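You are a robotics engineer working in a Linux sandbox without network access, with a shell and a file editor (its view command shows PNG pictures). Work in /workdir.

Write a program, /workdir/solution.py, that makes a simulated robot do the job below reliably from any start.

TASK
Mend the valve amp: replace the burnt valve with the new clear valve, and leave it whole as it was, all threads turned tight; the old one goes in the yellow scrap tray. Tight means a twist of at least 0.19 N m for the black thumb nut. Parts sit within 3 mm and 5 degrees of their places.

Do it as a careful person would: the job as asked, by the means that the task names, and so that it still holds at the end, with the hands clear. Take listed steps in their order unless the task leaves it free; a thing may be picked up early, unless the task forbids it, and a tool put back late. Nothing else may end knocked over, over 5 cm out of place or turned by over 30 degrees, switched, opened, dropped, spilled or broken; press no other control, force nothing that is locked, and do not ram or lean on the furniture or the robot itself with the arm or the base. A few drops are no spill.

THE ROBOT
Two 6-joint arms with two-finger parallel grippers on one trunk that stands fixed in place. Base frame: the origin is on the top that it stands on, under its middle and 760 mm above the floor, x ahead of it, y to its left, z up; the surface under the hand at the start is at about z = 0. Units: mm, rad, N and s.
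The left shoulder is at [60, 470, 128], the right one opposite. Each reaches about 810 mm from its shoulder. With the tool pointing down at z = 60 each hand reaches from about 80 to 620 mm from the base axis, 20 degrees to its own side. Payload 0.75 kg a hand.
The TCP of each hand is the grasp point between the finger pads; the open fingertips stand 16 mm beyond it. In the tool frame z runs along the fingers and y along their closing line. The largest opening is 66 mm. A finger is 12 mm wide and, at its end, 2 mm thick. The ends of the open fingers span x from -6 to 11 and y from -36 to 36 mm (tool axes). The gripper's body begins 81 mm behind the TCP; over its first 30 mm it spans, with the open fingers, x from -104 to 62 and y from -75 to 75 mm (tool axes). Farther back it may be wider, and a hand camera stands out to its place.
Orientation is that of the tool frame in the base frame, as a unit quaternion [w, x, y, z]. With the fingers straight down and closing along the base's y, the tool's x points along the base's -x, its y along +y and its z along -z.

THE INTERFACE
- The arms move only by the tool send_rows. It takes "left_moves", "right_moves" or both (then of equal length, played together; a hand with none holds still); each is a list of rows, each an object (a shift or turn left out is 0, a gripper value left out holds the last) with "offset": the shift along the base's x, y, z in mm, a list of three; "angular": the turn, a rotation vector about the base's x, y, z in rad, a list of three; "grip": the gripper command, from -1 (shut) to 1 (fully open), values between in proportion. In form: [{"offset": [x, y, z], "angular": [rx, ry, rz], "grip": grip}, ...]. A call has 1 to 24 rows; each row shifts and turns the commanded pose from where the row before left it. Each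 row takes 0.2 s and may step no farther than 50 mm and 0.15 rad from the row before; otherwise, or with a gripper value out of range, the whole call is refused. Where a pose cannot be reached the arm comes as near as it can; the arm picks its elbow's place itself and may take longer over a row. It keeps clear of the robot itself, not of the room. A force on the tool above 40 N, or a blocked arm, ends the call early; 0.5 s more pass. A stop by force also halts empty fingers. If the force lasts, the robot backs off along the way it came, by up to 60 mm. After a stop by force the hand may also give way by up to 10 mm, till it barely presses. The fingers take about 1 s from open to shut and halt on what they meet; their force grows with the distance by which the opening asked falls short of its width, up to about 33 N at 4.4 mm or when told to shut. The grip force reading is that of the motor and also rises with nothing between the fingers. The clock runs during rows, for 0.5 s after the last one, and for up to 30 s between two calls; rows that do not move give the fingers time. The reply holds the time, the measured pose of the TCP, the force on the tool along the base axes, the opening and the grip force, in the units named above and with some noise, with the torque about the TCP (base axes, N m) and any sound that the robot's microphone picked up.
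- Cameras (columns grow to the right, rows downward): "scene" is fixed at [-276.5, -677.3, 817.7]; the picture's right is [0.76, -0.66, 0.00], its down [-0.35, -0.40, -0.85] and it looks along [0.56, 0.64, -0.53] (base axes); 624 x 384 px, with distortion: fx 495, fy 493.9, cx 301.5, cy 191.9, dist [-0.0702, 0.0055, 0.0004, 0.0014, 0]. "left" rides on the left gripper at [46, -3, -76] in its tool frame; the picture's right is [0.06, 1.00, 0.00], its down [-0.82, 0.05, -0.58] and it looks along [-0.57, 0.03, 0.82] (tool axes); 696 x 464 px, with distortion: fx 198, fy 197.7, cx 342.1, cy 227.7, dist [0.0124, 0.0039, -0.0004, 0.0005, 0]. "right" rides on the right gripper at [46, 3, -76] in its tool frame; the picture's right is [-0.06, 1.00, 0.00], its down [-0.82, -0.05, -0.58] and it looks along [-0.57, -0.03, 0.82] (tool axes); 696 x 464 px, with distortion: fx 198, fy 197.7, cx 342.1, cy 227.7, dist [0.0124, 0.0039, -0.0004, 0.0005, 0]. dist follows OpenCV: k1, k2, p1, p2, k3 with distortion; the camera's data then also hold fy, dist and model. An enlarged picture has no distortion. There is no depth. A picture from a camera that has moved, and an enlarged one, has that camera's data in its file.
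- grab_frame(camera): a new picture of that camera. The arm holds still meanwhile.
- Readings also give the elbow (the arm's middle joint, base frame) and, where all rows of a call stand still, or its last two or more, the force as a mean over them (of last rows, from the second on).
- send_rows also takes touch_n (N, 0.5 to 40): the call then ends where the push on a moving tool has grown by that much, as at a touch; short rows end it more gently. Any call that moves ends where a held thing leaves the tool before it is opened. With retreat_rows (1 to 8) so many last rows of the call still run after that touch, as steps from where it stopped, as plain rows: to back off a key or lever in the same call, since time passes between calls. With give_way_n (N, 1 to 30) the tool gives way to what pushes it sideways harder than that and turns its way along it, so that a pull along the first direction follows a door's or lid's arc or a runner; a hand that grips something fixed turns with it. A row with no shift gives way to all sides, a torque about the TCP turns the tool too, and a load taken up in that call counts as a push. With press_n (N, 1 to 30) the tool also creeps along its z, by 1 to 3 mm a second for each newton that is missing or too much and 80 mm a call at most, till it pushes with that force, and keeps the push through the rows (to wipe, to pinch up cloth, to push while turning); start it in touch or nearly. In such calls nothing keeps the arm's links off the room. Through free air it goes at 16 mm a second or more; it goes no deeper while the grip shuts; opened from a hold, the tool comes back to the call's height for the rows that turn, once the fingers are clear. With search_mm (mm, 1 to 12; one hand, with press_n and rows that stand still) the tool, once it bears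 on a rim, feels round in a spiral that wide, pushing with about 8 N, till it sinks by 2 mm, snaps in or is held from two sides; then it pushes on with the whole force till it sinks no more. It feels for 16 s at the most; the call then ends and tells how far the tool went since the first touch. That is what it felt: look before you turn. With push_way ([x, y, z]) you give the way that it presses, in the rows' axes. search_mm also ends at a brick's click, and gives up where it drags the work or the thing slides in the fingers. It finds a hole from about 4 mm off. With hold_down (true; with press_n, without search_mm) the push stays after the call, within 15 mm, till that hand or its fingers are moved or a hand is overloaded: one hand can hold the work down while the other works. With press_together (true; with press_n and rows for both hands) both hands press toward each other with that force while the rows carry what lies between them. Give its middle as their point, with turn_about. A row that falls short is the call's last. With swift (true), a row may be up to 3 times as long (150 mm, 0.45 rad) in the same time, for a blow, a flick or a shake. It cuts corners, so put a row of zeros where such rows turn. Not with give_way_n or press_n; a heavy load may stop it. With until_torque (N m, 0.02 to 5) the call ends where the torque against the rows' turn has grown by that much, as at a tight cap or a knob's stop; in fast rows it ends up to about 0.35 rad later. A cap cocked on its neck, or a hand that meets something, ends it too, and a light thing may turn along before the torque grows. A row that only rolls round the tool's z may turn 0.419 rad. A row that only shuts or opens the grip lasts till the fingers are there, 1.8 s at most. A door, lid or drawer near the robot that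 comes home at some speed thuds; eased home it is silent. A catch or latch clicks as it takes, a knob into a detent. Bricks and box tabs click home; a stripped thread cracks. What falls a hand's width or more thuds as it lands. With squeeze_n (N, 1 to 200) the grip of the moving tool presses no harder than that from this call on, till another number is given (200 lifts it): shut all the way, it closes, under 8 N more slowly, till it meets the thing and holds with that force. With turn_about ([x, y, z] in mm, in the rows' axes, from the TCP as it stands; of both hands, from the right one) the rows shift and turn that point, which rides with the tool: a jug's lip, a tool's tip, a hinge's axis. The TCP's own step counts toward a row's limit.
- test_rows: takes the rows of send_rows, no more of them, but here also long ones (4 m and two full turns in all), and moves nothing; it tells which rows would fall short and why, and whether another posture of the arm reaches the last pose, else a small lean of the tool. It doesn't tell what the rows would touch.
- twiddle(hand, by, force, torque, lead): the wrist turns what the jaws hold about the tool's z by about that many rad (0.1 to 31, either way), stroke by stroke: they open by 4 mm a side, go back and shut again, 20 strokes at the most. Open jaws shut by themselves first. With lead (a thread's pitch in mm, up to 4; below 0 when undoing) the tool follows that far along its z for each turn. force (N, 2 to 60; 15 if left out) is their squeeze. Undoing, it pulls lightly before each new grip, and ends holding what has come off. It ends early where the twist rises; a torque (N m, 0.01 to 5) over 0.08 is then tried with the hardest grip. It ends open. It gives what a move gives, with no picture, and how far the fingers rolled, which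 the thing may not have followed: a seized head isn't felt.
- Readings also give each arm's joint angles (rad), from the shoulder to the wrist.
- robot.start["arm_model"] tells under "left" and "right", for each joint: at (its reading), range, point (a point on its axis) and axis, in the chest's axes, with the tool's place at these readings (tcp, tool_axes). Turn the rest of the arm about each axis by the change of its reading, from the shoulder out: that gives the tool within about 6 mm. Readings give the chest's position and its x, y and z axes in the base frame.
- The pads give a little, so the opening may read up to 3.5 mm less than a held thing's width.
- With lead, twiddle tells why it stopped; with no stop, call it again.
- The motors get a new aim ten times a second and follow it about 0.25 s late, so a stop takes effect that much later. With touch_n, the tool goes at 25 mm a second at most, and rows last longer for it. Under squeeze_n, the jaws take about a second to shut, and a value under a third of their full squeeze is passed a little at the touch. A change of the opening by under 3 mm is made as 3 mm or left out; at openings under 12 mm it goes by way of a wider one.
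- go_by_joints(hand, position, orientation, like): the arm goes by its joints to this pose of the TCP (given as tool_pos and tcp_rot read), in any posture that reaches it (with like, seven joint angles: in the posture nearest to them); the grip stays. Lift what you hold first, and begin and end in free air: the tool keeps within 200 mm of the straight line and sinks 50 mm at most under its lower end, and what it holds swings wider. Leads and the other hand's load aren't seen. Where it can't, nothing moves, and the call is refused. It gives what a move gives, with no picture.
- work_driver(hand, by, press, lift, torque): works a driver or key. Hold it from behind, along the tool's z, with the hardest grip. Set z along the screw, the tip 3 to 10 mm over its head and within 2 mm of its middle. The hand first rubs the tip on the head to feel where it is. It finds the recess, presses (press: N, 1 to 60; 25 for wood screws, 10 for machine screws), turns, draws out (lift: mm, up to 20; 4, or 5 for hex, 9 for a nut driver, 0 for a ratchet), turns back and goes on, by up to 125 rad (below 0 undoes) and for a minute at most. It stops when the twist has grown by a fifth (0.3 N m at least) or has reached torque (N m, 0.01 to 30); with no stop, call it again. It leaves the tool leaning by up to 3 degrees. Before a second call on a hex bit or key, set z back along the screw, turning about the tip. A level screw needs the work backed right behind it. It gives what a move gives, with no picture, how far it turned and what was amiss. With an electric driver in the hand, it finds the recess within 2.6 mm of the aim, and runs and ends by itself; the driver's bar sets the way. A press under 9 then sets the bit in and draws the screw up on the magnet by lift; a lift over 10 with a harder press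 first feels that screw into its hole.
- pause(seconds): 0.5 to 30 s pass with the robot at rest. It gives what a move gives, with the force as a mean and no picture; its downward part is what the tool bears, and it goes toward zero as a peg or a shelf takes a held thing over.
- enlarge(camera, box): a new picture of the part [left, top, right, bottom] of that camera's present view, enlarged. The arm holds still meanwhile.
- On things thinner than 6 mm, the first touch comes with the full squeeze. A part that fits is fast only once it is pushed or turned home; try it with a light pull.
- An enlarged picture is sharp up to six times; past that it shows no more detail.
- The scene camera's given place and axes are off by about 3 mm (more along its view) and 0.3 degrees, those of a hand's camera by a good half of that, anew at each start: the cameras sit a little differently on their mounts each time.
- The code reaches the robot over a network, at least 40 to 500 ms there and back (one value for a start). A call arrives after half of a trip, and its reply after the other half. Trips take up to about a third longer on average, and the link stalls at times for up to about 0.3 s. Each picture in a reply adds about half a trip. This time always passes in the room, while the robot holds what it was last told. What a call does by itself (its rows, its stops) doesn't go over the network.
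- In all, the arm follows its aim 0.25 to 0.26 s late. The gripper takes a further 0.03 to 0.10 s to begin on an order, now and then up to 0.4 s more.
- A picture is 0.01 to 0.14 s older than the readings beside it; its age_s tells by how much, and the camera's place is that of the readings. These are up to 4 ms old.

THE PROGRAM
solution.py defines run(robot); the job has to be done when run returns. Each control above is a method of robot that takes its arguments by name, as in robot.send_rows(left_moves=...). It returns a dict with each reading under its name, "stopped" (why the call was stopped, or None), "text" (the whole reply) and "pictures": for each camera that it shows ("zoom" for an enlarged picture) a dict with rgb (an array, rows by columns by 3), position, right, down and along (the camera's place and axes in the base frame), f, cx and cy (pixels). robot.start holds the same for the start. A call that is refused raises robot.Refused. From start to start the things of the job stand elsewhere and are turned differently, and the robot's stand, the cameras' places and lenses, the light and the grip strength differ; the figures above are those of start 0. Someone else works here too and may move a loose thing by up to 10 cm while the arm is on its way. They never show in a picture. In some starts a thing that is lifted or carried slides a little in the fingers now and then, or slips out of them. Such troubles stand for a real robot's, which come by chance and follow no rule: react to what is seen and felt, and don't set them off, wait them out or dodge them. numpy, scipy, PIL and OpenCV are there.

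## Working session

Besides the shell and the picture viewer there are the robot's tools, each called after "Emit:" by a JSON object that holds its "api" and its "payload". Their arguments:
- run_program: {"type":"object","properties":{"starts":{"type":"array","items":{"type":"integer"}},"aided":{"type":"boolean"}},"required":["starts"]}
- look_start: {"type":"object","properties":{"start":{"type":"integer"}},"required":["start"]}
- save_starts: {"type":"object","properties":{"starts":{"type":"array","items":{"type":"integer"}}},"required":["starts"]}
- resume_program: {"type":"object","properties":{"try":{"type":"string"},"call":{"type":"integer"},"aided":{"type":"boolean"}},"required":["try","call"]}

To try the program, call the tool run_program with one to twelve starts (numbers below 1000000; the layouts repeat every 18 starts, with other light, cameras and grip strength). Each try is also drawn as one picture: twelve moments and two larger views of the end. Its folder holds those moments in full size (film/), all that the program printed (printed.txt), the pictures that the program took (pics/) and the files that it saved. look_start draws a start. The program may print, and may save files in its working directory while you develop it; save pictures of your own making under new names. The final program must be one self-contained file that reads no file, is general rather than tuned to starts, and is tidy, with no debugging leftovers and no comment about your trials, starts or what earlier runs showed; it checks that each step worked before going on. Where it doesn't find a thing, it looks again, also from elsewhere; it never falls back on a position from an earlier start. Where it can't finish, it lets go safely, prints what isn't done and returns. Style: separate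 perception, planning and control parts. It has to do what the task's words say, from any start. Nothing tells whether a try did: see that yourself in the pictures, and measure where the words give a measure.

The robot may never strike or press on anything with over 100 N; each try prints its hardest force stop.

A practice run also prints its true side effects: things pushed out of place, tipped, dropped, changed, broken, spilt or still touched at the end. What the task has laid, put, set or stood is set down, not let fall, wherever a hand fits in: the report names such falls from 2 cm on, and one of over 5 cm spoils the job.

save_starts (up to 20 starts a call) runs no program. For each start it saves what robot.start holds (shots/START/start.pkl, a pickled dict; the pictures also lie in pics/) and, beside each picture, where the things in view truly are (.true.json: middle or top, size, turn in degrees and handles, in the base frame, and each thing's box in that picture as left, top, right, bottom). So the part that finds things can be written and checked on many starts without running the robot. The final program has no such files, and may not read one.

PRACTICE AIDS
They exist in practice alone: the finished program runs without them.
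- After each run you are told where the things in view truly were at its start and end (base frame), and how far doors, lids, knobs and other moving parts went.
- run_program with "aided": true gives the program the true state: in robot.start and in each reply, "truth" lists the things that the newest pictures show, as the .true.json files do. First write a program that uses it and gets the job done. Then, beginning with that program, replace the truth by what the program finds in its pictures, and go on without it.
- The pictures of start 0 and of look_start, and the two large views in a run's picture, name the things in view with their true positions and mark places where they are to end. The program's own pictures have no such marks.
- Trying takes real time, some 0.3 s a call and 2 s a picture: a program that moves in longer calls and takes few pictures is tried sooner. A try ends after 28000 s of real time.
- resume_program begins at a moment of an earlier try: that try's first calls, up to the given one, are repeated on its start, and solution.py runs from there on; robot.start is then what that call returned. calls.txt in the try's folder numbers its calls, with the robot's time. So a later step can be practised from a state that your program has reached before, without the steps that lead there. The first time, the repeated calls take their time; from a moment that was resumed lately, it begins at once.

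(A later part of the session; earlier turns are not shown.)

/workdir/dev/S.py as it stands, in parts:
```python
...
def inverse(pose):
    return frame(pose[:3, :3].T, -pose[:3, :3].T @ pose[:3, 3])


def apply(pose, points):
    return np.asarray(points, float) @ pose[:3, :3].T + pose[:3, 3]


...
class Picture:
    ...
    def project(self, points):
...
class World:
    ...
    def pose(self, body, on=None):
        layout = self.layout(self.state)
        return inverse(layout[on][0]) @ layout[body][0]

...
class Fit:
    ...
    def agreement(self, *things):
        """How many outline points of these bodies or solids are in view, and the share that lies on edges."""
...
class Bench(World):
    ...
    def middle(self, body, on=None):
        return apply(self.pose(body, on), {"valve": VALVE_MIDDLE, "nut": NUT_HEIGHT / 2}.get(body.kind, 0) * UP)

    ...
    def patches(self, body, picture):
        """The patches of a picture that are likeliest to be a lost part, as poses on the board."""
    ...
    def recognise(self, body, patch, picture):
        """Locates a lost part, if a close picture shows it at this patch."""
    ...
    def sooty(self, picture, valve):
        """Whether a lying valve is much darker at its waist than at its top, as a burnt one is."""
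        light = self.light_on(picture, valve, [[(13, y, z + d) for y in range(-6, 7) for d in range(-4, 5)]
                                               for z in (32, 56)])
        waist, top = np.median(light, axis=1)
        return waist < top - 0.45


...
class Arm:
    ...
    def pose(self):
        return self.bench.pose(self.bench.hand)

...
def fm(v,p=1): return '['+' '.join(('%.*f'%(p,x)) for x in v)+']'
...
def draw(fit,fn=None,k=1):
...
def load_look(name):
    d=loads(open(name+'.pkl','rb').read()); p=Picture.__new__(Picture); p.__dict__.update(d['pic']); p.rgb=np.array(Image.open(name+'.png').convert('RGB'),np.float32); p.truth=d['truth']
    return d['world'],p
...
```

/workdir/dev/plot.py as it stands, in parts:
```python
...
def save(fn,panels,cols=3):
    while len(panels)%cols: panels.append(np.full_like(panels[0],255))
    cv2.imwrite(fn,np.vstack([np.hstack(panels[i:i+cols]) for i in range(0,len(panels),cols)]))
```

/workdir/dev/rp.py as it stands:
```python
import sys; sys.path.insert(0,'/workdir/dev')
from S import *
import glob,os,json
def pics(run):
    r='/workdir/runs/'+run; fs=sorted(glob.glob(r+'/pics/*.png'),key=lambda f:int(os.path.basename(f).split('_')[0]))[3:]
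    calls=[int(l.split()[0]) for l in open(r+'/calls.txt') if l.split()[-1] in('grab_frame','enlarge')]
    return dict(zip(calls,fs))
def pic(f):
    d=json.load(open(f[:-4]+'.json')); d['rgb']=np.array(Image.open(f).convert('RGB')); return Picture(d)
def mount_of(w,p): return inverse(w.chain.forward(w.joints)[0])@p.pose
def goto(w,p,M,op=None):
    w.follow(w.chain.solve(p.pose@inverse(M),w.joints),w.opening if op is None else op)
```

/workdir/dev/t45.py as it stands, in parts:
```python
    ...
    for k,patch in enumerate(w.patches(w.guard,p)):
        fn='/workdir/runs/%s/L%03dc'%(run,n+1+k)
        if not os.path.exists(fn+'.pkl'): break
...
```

```bash
cd /workdir/dev && cat > t_rv.py <<'E'
from rp import *
out=[]
for run,s,k in[('085_start117',239,0),('085_start117',246,1),('085_start117',253,0),('085_start118',268,0),('085_start118',275,0),('085_start122',259,0)]:
    w,p=load_look('/workdir/runs/%s/L%03ds'%(run,s)); n=[v for v in w.valves if not v.located][0]
    P=w.patches(n,p); _,c=load_look('/workdir/runs/%s/L%03dc'%(run,s+1+k)); ch=w.choose
    def choose(*a):
        f=ch(*a); im=draw(f); x,y=c.project(apply(inverse(w.pose(w.camera)@c.lens),w.middle(n))).astype(int); r=130
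        out.append(cv2.resize(cv2.copyMakeBorder(im,r,r,r,r,0)[y:y+2*r,x:x+2*r],(400,400)))
        print(run,s,fm((w.pose(w.board)@P[k])[:3,3]),f.agreement(n),'mid',fm(w.middle(n)),'axis',fm(w.pose(n)[:3,2],2),'sooty',w.sooty(c,n),[(t['centre'],t['yaw'],t['tilt']) for t in c.truth if 'burnt' in t['name']]); return f
    w.choose=choose; w.recognise(n,P[k],c)
Image.fromarray(np.vstack([np.hstack(out[:3]),np.hstack(out[3:])])).save('/workdir/v/n.png')
E
python t_rv.py
```

```text
085_start117 239 [287.8 -82.0 27.1] (55, np.float64(0.4)) mid [281.7 -76.1 57.7] axis [-0.13 0.73 0.67] sooty False [([296.0, -100.0, 31.0], 177.0, 92)]
085_start117 246 [287.8 -102.0 27.0] (79, np.float64(0.3291139240506329)) mid [277.5 -87.3 57.6] axis [-0.23 0.71 0.67] sooty False [([296.0, -100.0, 31.0], 177.0, 92)]
085_start117 253 [285.2 -102.1 27.1] (50, np.float64(0.34)) mid [272.3 -88.0 57.7] axis [-0.33 0.67 0.67] sooty False [([296.0, -100.0, 31.0], 177.0, 92)]Traceback (most recent call last):
  File "/workdir/dev/t_rv.py", line 4, in <module>
    w,p=load_look('/workdir/runs/%s/L%03ds'%(run,s)); n=[v for v in w.valves if not v.located][0]
        ~~~~~~~~~^^^^^^^^^^^^^^^^^^^^^^^^^^^^^^^^^^^
  File "/workdir/dev/S.py", line 2330, in load_look
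    d=loads(open(name+'.pkl','rb').read()); p=Picture.__new__(Picture); p.__dict__.update(d['pic']); p.rgb=np.array(Image.open(name+'.png').convert('RGB'),np.float32); p.truth=d['truth']
            ~~~~^^^^^^^^^^^^^^^^^^
FileNotFoundError: [Errno 2] No such file or directory: '/workdir/runs/085_start118/L268s.pkl'
```

View /workdir/v/n.png

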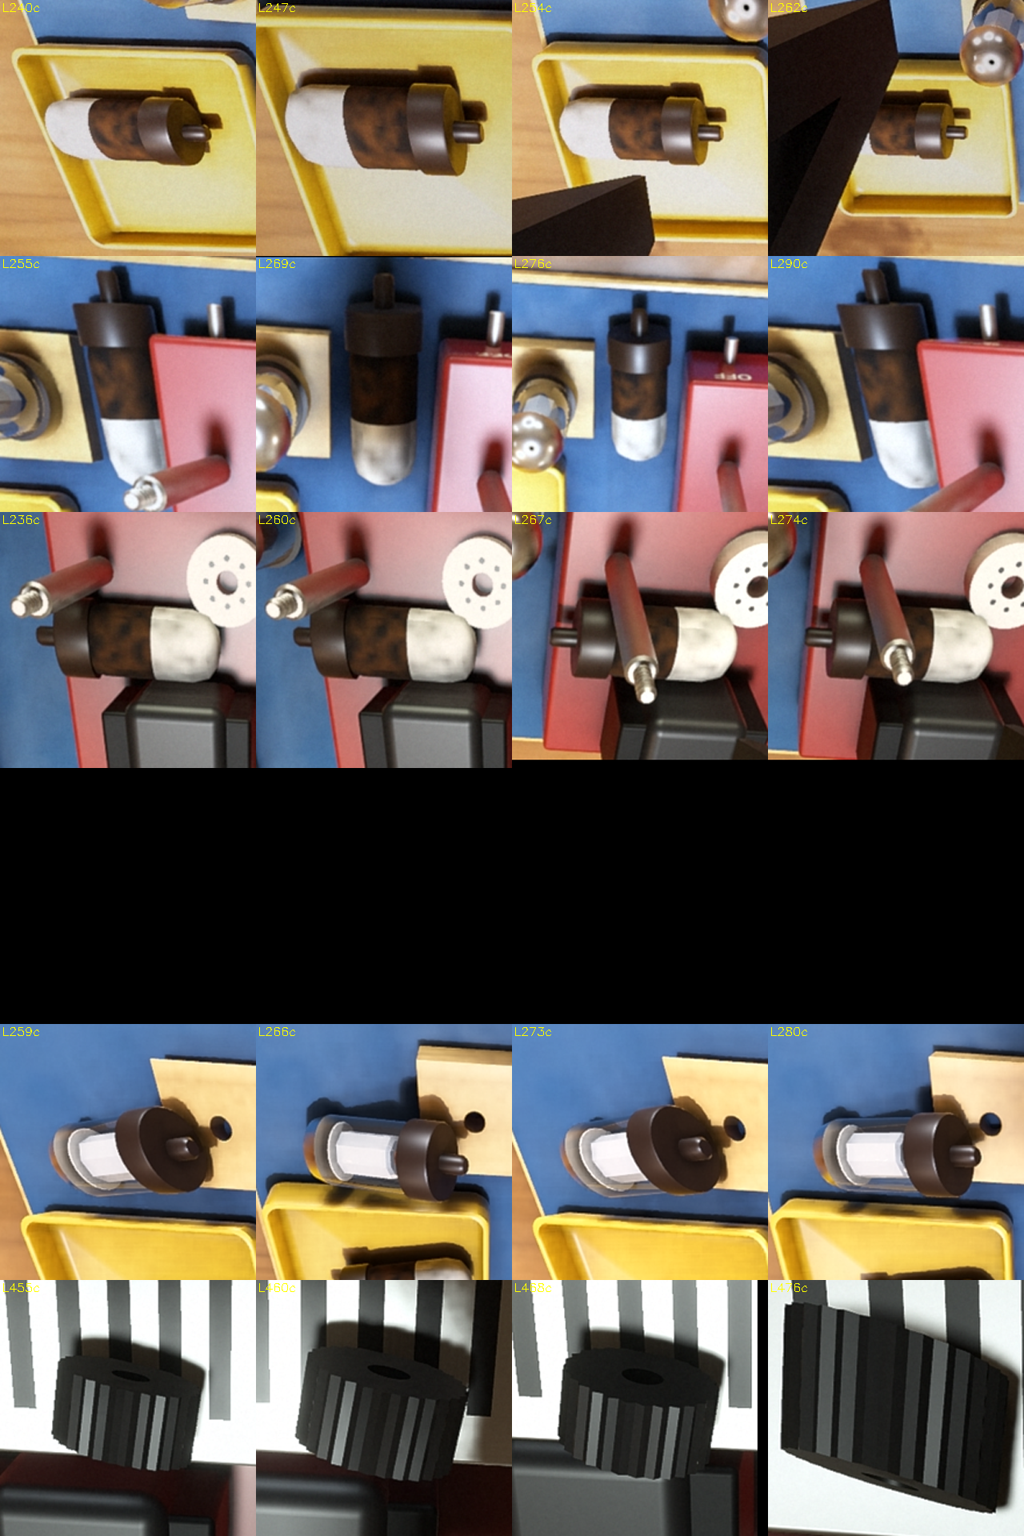

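```bash
cd /workdir && wc -l src/p*.py && cat src/p3_search.py
```

```text
   166 src/p1_geometry.py
   123 src/p2_parts.py
   384 src/p3_perception.py
   438 src/p3_search.py
   328 src/p4_planning.py
   231 src/p5_control.py
   592 src/p6_job.py
  2262 total


class Plan:
    """A level slice of the room around a point, as one picture shows it."""

    def __init__(self, picture, camera, centre, reach, cell, blocked=None):
        steps = np.arange(-reach, reach + 0.1, cell)
        self.cell, self.points = cell, centre + np.stack(np.meshgrid(steps, steps, [0.0]), -1)[:, :, 0]
        seen = apply(inverse(camera @ picture.lens), self.points)
        self.pixels = picture.project(seen).astype(np.float32)
        self.valid = picture.shows(seen, 0)
        if blocked:
            self.valid[self.valid.copy()] = ~blocked(self.points[self.valid])

    def of(self, image):
        values = cv2.remap(image.astype(np.float32), self.pixels[..., 0], self.pixels[..., 1], cv2.INTER_LINEAR)
        return values * self.valid

    def within(self, pose, half):
        return np.all(abs(apply(inverse(pose), self.points)[..., :2]) < half, axis=-1)

    def find(self, values, half, band, count=1):
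        """The best places for a rectangle (or a disc, given one radius) high in value, with a low band round it."""
        size = int((norm(half) + band) / self.cell)
        grid = np.stack(np.meshgrid(*[np.arange(-size, size + 1) * self.cell] * 2), -1)
        yaws = np.arange(0, np.pi, 3 * DEG) if len(half) == 2 else [0.0]
        scores = []
        for yaw in yaws:
            local = abs(grid @ rot((0, 0, yaw))[:2, :2]) if len(half) == 2 else norm(grid, axis=-1, keepdims=True)
            outside = (local - half).max(-1)
            kernel = ((outside < 0) * 2.0 - (outside < band)) / (outside < 0).sum()
            scores.append(cv2.filter2D(values.astype(np.float32), -1, kernel, borderType=cv2.BORDER_CONSTANT))
        turns, best = np.argmax(scores, axis=0), np.max(scores, axis=0)
        places = []
        for _ in range(count):
            at = np.unravel_index(np.argmax(best), best.shape)
            places.append((float(best[at]), upright(self.points[at], yaws[turns[at]])))
            best[norm(self.points - self.points[at], axis=-1) < 1.7 * max(half)] = -np.inf
        return places


def by_score(rated):
    """The items of (score, item) pairs, best first."""
    return [item for _, item in sorted(rated, key=lambda pair: -pair[0])]


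def find_mats(picture, camera, blocked=None):
    """The scores and poses, up to a half turn, of what looks like a blue mat with something red on it."""
    plan, over = (Plan(picture, camera, (300, 0, MAT_HEIGHT + z), 750, 6, blocked) for z in (0, CHASSIS_HEIGHT))
    red = over.of(picture.mask("red"))
    return [(score, pose) for score, pose in plan.find(plan.of(picture.mask("blue")), MAT_HALF, 60, 3)
            if score > 0.08 and red[over.within(pose, np.subtract(MAT_HALF, 20))].mean() > 0.02]


def find_bars(picture):
    """The pixels of the two ends of each slim dark patch, once in either order."""
    labels = cv2.connectedComponents(picture.mask("dark").astype(np.uint8), connectivity=4)[1]
    bars = []
    for rows, columns in value_indices(labels, ignore_value=0).values():
        if len(rows) > 20:
            (across, along), axes = np.linalg.eigh(np.cov(columns, rows))
            if along > 4 * across and len(rows) > 9 * np.sqrt(abs(along * across)):
                ends = (columns.mean(), rows.mean()) + np.outer((-1, 1), np.sqrt(3 * along) * axes[:, 1])
                bars += [ends.ravel(), ends[::-1].ravel()]
    return np.reshape(bars, (-1, 4))


def find_grilles(picture):
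    """The rows of five or more evenly spaced bars, each as the pixels of its bars' ends."""
    bars, rows, used = find_bars(picture), [], set()
    near = cKDTree(bars)
    for first in range(len(bars) if len(bars) >= 10 else 0):
        for second in near.query(bars[first], 3)[1][1:]:
            row = [first, second]
            while True:
                step = bars[row[-1]] - bars[row[-2]]
                miss, following = near.query(bars[row[-1]] + step)
                if miss >= 0.35 * norm(step) or following in row:
                    break
                row.append(following)
            rows.append(np.array(row))
    for row in sorted(rows, key=len, reverse=True):
        if len(row) >= 5 and used.isdisjoint(row // 2):
            used.update(row // 2)
            yield bars[row].reshape(-1, 2)


def slotted_poses(picture, view):
    """The poses at which some of the guard's slots look like a row of bars in a picture taken from this pose."""
    lens = np.array([[picture.focal[0], 0, picture.centre[0]], [0, picture.focal[1], picture.centre[1]], [0, 0, 1]])
    for pixels in find_grilles(picture):
        count = len(pixels) // 2
        ends = np.array([(side * SLOT_HALF[0], slot * SLOT_PITCH, 0) for slot in range(count) for side in (-1, 1)])
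        for turn, origin in zip(*cv2.solvePnPGeneric(ends, pixels, lens, picture.dist, flags=cv2.SOLVEPNP_IPPE)[1:3]):
            pose = frame(rot(turn), origin.ravel())
            if pose[:3, 2] @ pose[:3, 3] > 0:
                pose = pose @ frame(rot((0, np.pi, 0)))
            yield from (view @ pose @ shift(y=-slot * SLOT_PITCH) for slot in SLOTS if slot + count - 1 in SLOTS)


def underside_poses(picture, view):
    """The poses at which a level end of the upturned guard looks like the edge of something grey in a close-up."""
    lines = cv2.createLineSegmentDetector().detect(picture.rgb.min(-1).astype(np.uint8))[0]
    grey, slopes = picture.mask("grey"), [frame(rot((slope * DEG, 0, 0))) for slope in range(-54, 55, 6)]
    for pixels in np.reshape([] if lines is None else lines, (-1, 2, 2)):
        rays = np.c_[(pixels - picture.centre) / picture.focal, (1, 1)] @ view[:3, :3].T
        rays /= abs(rays[:, 2:])
        corners = view[:3, 3] + rays * (2 * GUARD_HALF[0] - 1) / norm(rays[1] - rays[0])
        for x, y, _ in corners - corners[::-1]:
            end = upright(corners.mean(0), np.arctan2(y, x))
            inside = apply(inverse(view) @ end, [(-12, 14, 0), (12, 14, 0), (0, 40, 0)])
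            if -40 < end[2, 3] < STUD_HEIGHT + 20 and picture.shows(inside).all():
                columns, rows = picture.project(inside).astype(int).T
                if grey[rows, columns].all():
                    yield from (end @ slope @ shift(0, GUARD_HALF[1], GUARD_DEPTH) @ UNDERSIDE for slope in slopes)


class Sign:
    """How a loose part shows from above: as a patch of a colour, so far over its support.

    The part has one of the given poses on that patch, shifted by up to reach. It counts as found
    where the given share of its outline lies on edges, in a picture with the given zoom.
    """

    def __init__(self, colour, half, height, poses, reach, doubt, share, zoom=3.0):
        self.colour, self.half, self.height = colour, half, height
        self.poses, self.reach, self.doubt, self.share, self.zoom = poses, reach, doubt, share, zoom


def lying(length, yaw=0.0, slope=0.0):
    """The pose of a round part that lies with its middle at the origin, or with one end propped up from there."""
    middle = upright((0, 0, 0.45 * length * abs(slope)), yaw)
    return middle @ frame(rot((0, slope - np.pi / 2, 0))) @ shift(z=-length / 2)


FALLEN_NUTS = [shift(z=-8.0), *(raised(lying(NUT_HEIGHT, yaw * DEG), NUT_RADIUS - 8.0) for yaw in range(0, 360, 15))]
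UNDERSIDE = frame(rot((0, np.pi, 0)), (0, 0, -GUARD_DEPTH))
FALLEN_VALVES = [lying(VALVE_HEIGHT, yaw * DEG, slope * DEG) @ shift(z=18)
                 for yaw in range(0, 360, 8) for slope in (-22, 0, 22, 42)]
SIGNS = {
    "nut": Sign("dull", (NUT_RADIUS + 3,), 8.0, FALLEN_NUTS, 7.5, spread(2.5, 3, 4), 0.66, 5.5),
    "guard": Sign("grey", GUARD_HALF, GUARD_DEPTH, [shift()], 6, spread(4, 6, 8, 4), 0.68),
    "valve": Sign("dark", (VALVE_RADIUS + 3,), VALVE_RADIUS, FALLEN_VALVES, 21, (5, 2, 3, 4 * DEG, 10 * DEG, 0), 0.54),
}


class Bench(World):
    """The world of this job: a board with the amp, a spare valve and the scrap tray on it."""

    GRIP_PLAY = np.array([0.4, 0, 1.0, 0, 0.6 * DEG, 0])

    def __init__(self, chain, mount):
        super().__init__(chain, mount)
        self.board, self.amp = self.add("board", BOARD), self.add("amp", AMP)
        self.guard, self.tray = self.add("guard", GUARD), self.add("tray", TRAY)
        self.nuts = [self.add("thumb nut", NUT) for _ in STUDS]
        self.valves = [self.add("fitted valve", VALVE) for _ in SOCKETS]
        self.spare = self.add("new valve", CLEAR_VALVE)
        self.taken_from = None

    @property
    def held(self):
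        return next((body for body in self.parts if body.parent is self.hand), None)

    def take(self, body):
        """From now on the part goes with the hand, midway between the fingers."""
        self.taken_from, seat = (body.parent, self.pose(body, body.parent)), self.pose(body, self.hand)
        seat[1, 3] = seat[1, 2] * (seat[:3, 2] @ seat[:3, 3])
        self.put(body, self.hand, seat, spread(0.2, 0.5, 0.4, 0.5 * (body is self.guard)))

    def lose(self, body):
        """Gives a part up for lost. What is left of its estimate is the place where it last rested."""
        body.last_seen = self.middle(body)
        rest = self.taken_from if body is self.held else (body.parent, self.pose(body, body.parent))
        self.put(body, *rest, spread(0, 0))
        body.located = False

    def lies(self, body):
        return body is not self.guard and tilt_of(self.pose(body)) > 45 * DEG

    def on_edge(self, body):
        return body is self.guard and abs(self.pose(body, self.hand if body is self.held else None)[2, 0]) > 0.6

    def upturned(self, body):
        return body is self.guard and not self.on_edge(body) and self.pose(body)[2, 2] < 0

    def on_rim(self, body):
        return body.kind == "nut" and body is not self.held and self.lies(body)

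    def middle(self, body, on=None):
        return apply(self.pose(body, on), {"valve": VALVE_MIDDLE, "nut": NUT_HEIGHT / 2}.get(body.kind, 0) * UP)

    def offset(self, body, seat):
        """How far a part lies beside and over a seat on the amp, and by how much it is turned from it."""
        pose = inverse(seat) @ self.pose(body, self.amp)
        turn = norm(rotvec(pose[:3, :3])) if body is self.guard else tilt_of(pose)
        return norm(pose[:2, 3]), pose[2, 3], turn

    def sits(self, body, seat, height=11.0):
        """Whether a part is on a seat of the amp, or at most so far over it."""
        beside, over, turn = self.offset(body, seat)
        return body is not self.held and beside < 4 and over < height and turn < 10 * DEG

    def in_tray(self, body):
        middle = self.middle(body, self.tray)
        return body is not self.held and np.all(abs(middle[:2]) < np.subtract(TRAY_HALF, 15)) and middle[2] < 28

    def blocked(self, picture, by_parts=False):
        """A test for the points that the fingers hide in the present view, and the parts too if asked."""
        layout = self.layout(self.state)
        if by_parts:
            return lambda points: Fit(self, picture).hidden(points, layout, margin=2.0)
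        return lambda points: self.behind_fingers(apply(inverse(layout[self.camera][0]), points))

    def plan(self, picture, centre, reach, cell, by_parts=False):
        return Plan(picture, self.pose(self.camera), centre, reach, cell, self.blocked(picture, by_parts))

    def calibrate(self, picture):
        """Takes the camera's true place on the hand from where a picture shows the empty fingers."""
        fit = FingerFit(self, picture).track()
        if fit.shows(self.hand, 0.6):
            fit.accept()

    def update(self, picture):
        """Follows all located parts in a new picture."""
        for body in (self.board, self.amp):
            self.loosen(body, spread(0.15, 0, 0, 0.03))
        if self.guard.parent is self.amp:
            self.loosen(self.guard, spread(0.6, 0, 0, 0.25))
        if self.held:
            play = twist_map(inverse(self.held.seat)) * self.GRIP_PLAY
            self.cov[self.held.slot, self.held.slot] += play @ play.T
        fit = self.check_slide(self.check_hand(Fit(self, picture).track()))
        fit.accept()
        if self.guard.located and self.guard.parent is not self.amp:
            self.count_slots(picture)
            fit.match(2)
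        return fit

    def check_hand(self, fit):
        """The fit, or a clearly better one that has the hand farther off its expected place."""
        before, (count, share) = self.snapshot(), fit.agreement(self.board, self.amp)
        if count > 40 and share < 0.6:
            self.loosen(self.hand, 5 * self.HAND_ERROR)
            freer = Fit(self, fit.picture).track()
            if freer.agreement(self.board, self.amp)[1] > 0.75:
                return freer
            self.restore(before)
        return fit

    def check_slide(self, fit):
        """The fit, or a clearly better one that has the held part slid along the fingers, or the guard tipped."""
        before, body = self.snapshot(), self.held
        if body and not fit.shows(body, 0.8):
            seat, doubt = self.pose(body, self.hand), spread(0.2, 1.5, 0.4, 0.5 * (body is self.guard))
            seats = [raised(seat, way) for way in (-3, 2, 5, 8)]
            seats += [seat @ frame(rot((angle * DEG, 0, 0))) for angle in (-9, -6, -3, 3, 6, 9) if body is self.guard]
            guesses = [[(body, self.hand, each, doubt)] for each in seats]
            share, slid = fit.agreement(body)[1], self.choose(fit.picture, guesses, [body])
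            if slid.shows(body, share + 0.12):
                return slid
            self.restore(before)
        return fit

    def count_slots(self, picture):
        """The guard also fits a picture when it is placed whole slots off; this moves it to where it fits best."""
        seat, along, rated = self.guard.seat, self.pose(self.guard, self.guard.parent)[:3, 1], []
        for slots in range(-3, 4):
            self.guard.seat, fit = shift(*slots * SLOT_PITCH * along) @ seat, Fit(self, picture)
            fit.match(2)
            rated.append((fit.score(self.guard) + 5 * (slots == 0), self.guard.seat))
        self.guard.seat = by_score(rated)[0]

    def choose(self, picture, guesses, judged):
        """Tries each guess, a list of arguments for put, and keeps the one that fits the picture best."""
        before, trials = self.snapshot(), []
        for guess in guesses:
            self.restore(before)
            for placing in guess:
                self.put(*placing)
            fit = Fit(self, picture).track()
            trials.append((fit.score(*judged), (fit, self.snapshot())))
        fit, best = by_score(trials)[0]
        self.restore(best)
        return fit

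    def mats(self, picture):
        return by_score(find_mats(picture, self.pose(self.camera), self.blocked(picture)))

    def find_amp(self, picture, mat):
        """The pose of the red chassis on or at this mat, up to a half turn, or None."""
        plan = self.plan(picture, mat[:3, 3] + CHASSIS_HEIGHT * UP, 420, 3)
        red = plan.of(picture.mask("red")) * plan.within(mat, np.add(MAT_HALF, 30))
        score, pose = plan.find(red, CHASSIS_HALF, 25)[0]
        return raised(pose, -CHASSIS_HEIGHT) if score > 0.08 else None

    def untouched(self):
        """The placings of all parts as they are before the repair."""
        return [(self.guard, self.amp, shift(*GUARD_AT, GUARD_HEIGHT), spread(0.5, 0.05, 0.05, 0.25)),
                (self.spare, self.board, shift(*BLOCK_AT, BLOCK_HEIGHT), spread(0.5, 0.1)),
                *((nut, self.amp, shift(*at, GUARD_HEIGHT), spread(0.1, 0.1)) for nut, at in zip(self.nuts, STUDS)),
                *((valve, self.amp, shift(*at, SOCKET_HEIGHT), spread(0.1, 0.2, 0.3))
                  for valve, at in zip(self.valves, SOCKETS))]

    def discover(self, picture):
        """Locates the board and the amp in a view from above. True if they are seen beyond doubt."""
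        if not self.held:
            self.calibrate(picture)
        if self.amp.located:
            fit = Fit(self, picture).track()
            if fit.shows(BOARD[0], 0.65) and fit.shows(AMP[0], 0.65):
                fit.accept()
                return True
        parts = [] if self.amp.located else self.untouched()
        turns = [upright((0, 0, 0), yaw) for yaw in (0, np.pi)]
        for mat in self.mats(picture):
            amp, before = self.find_amp(picture, mat), self.snapshot()
            if amp is None:
                continue
            guesses = [[(self.board, None, mat @ first, spread(30, 2, 0.1, 4)),
                        (self.amp, self.board, inverse(mat @ first) @ amp @ second, spread(12, 0.1, 0.03, 3)), *parts]
                       for first in turns for second in turns]
            fit = self.choose(picture, guesses, self.bodies)
            if fit.shows(self.board, 0.65) and fit.shows(self.amp) and (not parts or fit.shows(self.guard, 0.6)):
                fit.accept()
                return True
            self.restore(before)
        return False

    def on_board(self, pose):
        """A pose at the mat's height as a seat on the board, lowered to the table where it is beside the mat."""
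        seat = inverse(self.pose(self.board)) @ pose
        return seat if np.all(abs(seat[:2, 3]) < np.add(MAT_HALF, 5)) else raised(seat, -MAT_HEIGHT)

    def tray_colour(self, picture, plan):
        """Where a plan has the tray's colour. Off the mat, only a pure yellow tells it from wood."""
        pale = picture.mask("warm") | picture.mask("glaring") & ~picture.mask("blue")
        return np.where(plan.within(self.pose(self.board), MAT_HALF), plan.of(pale), plan.of(picture.mask("yellow")))

    def find_tray(self, picture):
        """Locates the tray, if most of it is in view."""
        self.tray.located, board = False, self.pose(self.board)
        plan = self.plan(picture, board[:3, 3] + 15 * UP, 440, 3.5, by_parts=True)
        yellow = self.tray_colour(picture, plan) * plan.within(board, np.add(MAT_HALF, 130))
        score, pose = plan.find(yellow + 0.5 * ~plan.valid, TRAY_HALF, 20)[0]
        if score > 0.47:
            self.put(self.tray, self.board, self.on_board(raised(pose, -15)), spread(0, 0))
        return self.tray.located

    def tray_floor(self, picture):
        """The shares of the tray's floor, as far as it is in view, that are yellow and that something dark covers."""
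        tray = self.pose(self.tray)
        plan = self.plan(picture, tray[:3, 3] + (TRAY_HEIGHT + 3) * UP, 70, 2, by_parts=True)
        floor = plan.within(tray, np.subtract(TRAY_HALF, 6)) & plan.valid
        if not floor.any():
            return 0.0, 0.0
        light = plan.of(picture.rgb.max(-1))[floor]
        return self.tray_colour(picture, plan)[floor].mean(), np.mean(light < 0.35 * np.percentile(light, 70))

    def supports(self, body):
        """The level tops that a loose part may lie on, each with its half size."""
        tops = [(self.board, shift(-60), np.add(MAT_HALF, (90, 150))),
                (self.amp, shift(z=CHASSIS_HEIGHT), CHASSIS_HALF), (self.guard, shift(), GUARD_HALF)]
        if body is self.guard:
            tops = [tops[0], (self.amp, shift(z=GUARD_HEIGHT - GUARD_DEPTH), np.add(CHASSIS_HALF, 30))]
        return [(top, self.pose(top) @ at, half) for top, at, half in tops if top.located and top is not self.held]

    def patches(self, body, picture):
        """The patches of a picture that are likeliest to be a lost part, as poses on the board."""
        sign, rated = SIGNS[body.kind], []
        mask, hidden = picture.mask(sign.colour), self.blocked(picture, by_parts=True)
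        for top, surface, half in self.supports(body):
            plan = self.plan(picture, surface[:3, 3] + sign.height * UP, max(half) + max(sign.half) + 20, 2.5)
            for score, patch in plan.find(plan.of(mask), sign.half, 6, 40):
                point = patch[:3, 3]
                if score > 0.15 and np.all(abs(apply(inverse(surface), point)[:2]) < half) and not hidden(point[None]):
                    seat = self.on_board(patch) if top is self.board else inverse(self.pose(self.board)) @ patch
                    rated.append((score - norm((point - body.last_seen)[:2]) / 1000, seat))
        return by_score(rated)[:4]

    def likely_seats(self, body, patch, picture):
        """The poses on the board that a part may have at a patch. On other parts, a nut can only lie flat."""
        sign = SIGNS[body.kind]
        seats = [patch @ pose for pose in sign.poses]
        if body is self.guard:
            view = self.pose(self.camera, self.board) @ picture.lens
            for poses in (slotted_poses(picture, view), underside_poses(picture, view)):
                resting = [pose for pose in poses if -30 < pose[2, 3] - GUARD_HALF[1] * abs(pose[2, 1]) < STUD_HEIGHT]
                if resting:
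                    return seats + resting
        return seats[:1] if body.kind == "nut" and patch[2, 3] > sign.height + 5 else seats

    def recognise(self, body, patch, picture):
        """Locates a lost part, if a close picture shows it at this patch."""
        sign, before, rated = SIGNS[body.kind], self.snapshot(), []
        for seat in self.likely_seats(body, patch, picture):
            self.put(body, self.board, seat, sign.doubt)
            contrast, way = Fit(self, picture).slide(body, sign.reach)
            rated.append((contrast, shift(*way @ self.pose(self.board)[:3, :3]) @ body.seat))
        self.restore(before)
        return self.confirm([(body, self.board, seat, sign.doubt) for seat in by_score(rated)[:3]], picture, sign.share)

    def recall(self, body, picture):
        """Locates a lost part, if a close picture shows it where it last rested."""
        return self.confirm([(body, body.parent, body.seat, spread(2, 2, 2, 2 * (body is self.guard)))], picture, 0.58)

    def confirm(self, placings, picture, share):
        body, before = placings[0][0], self.snapshot()
        fit = self.choose(picture, [[placing] for placing in placings], [body])
        if fit.shows(body, share) and fit.agreement(body)[0] > 40 and self.genuine(body, fit):
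            fit.accept()
        else:
            self.restore(before)
        return body.located

    def genuine(self, body, fit):
        """Tells a fallen valve from the other one, and the guard's plain underside, by its holes, from other strips."""
        if self.upturned(body):
            return fit.shows(GUARD[0], 0.65) and fit.agreement(*GUARD_HOLES)[1] > 0.6
        return body.kind != "valve" or not self.lies(body) or self.sooty(fit.picture, body) != (body is self.spare)

    def light_on(self, picture, body, points):
        """The logarithm of the brightness at a grid of points on a part."""
        pose = inverse(self.pose(self.camera) @ picture.lens) @ self.pose(body)
        return CUES["light"](picture.colours(picture.project(apply(pose, points))))

    def gloss(self, picture, valve):
        """How strongly the top of a valve mirrors the room: a good valve's does, a burnt one's is dull."""
        dome = [lathe([(radius, VALVE_HEIGHT - 0.03 * radius ** 2)]) for radius in np.arange(3, 12.1, 0.5)]
        light = self.light_on(picture, valve, dome)
        return float(np.mean(abs(light[2:] - light[:-2])) + np.mean(abs(light - np.roll(light, 1, axis=1))))

    def sooty(self, picture, valve):
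        """Whether a lying valve is much darker at its waist than at its top, as a burnt one is."""
        light = self.light_on(picture, valve, [[(13, y, z + d) for y in range(-6, 7) for d in range(-4, 5)]
                                               for z in (32, 56)])
        waist, top = np.median(light, axis=1)
        return waist < top - 0.45
```

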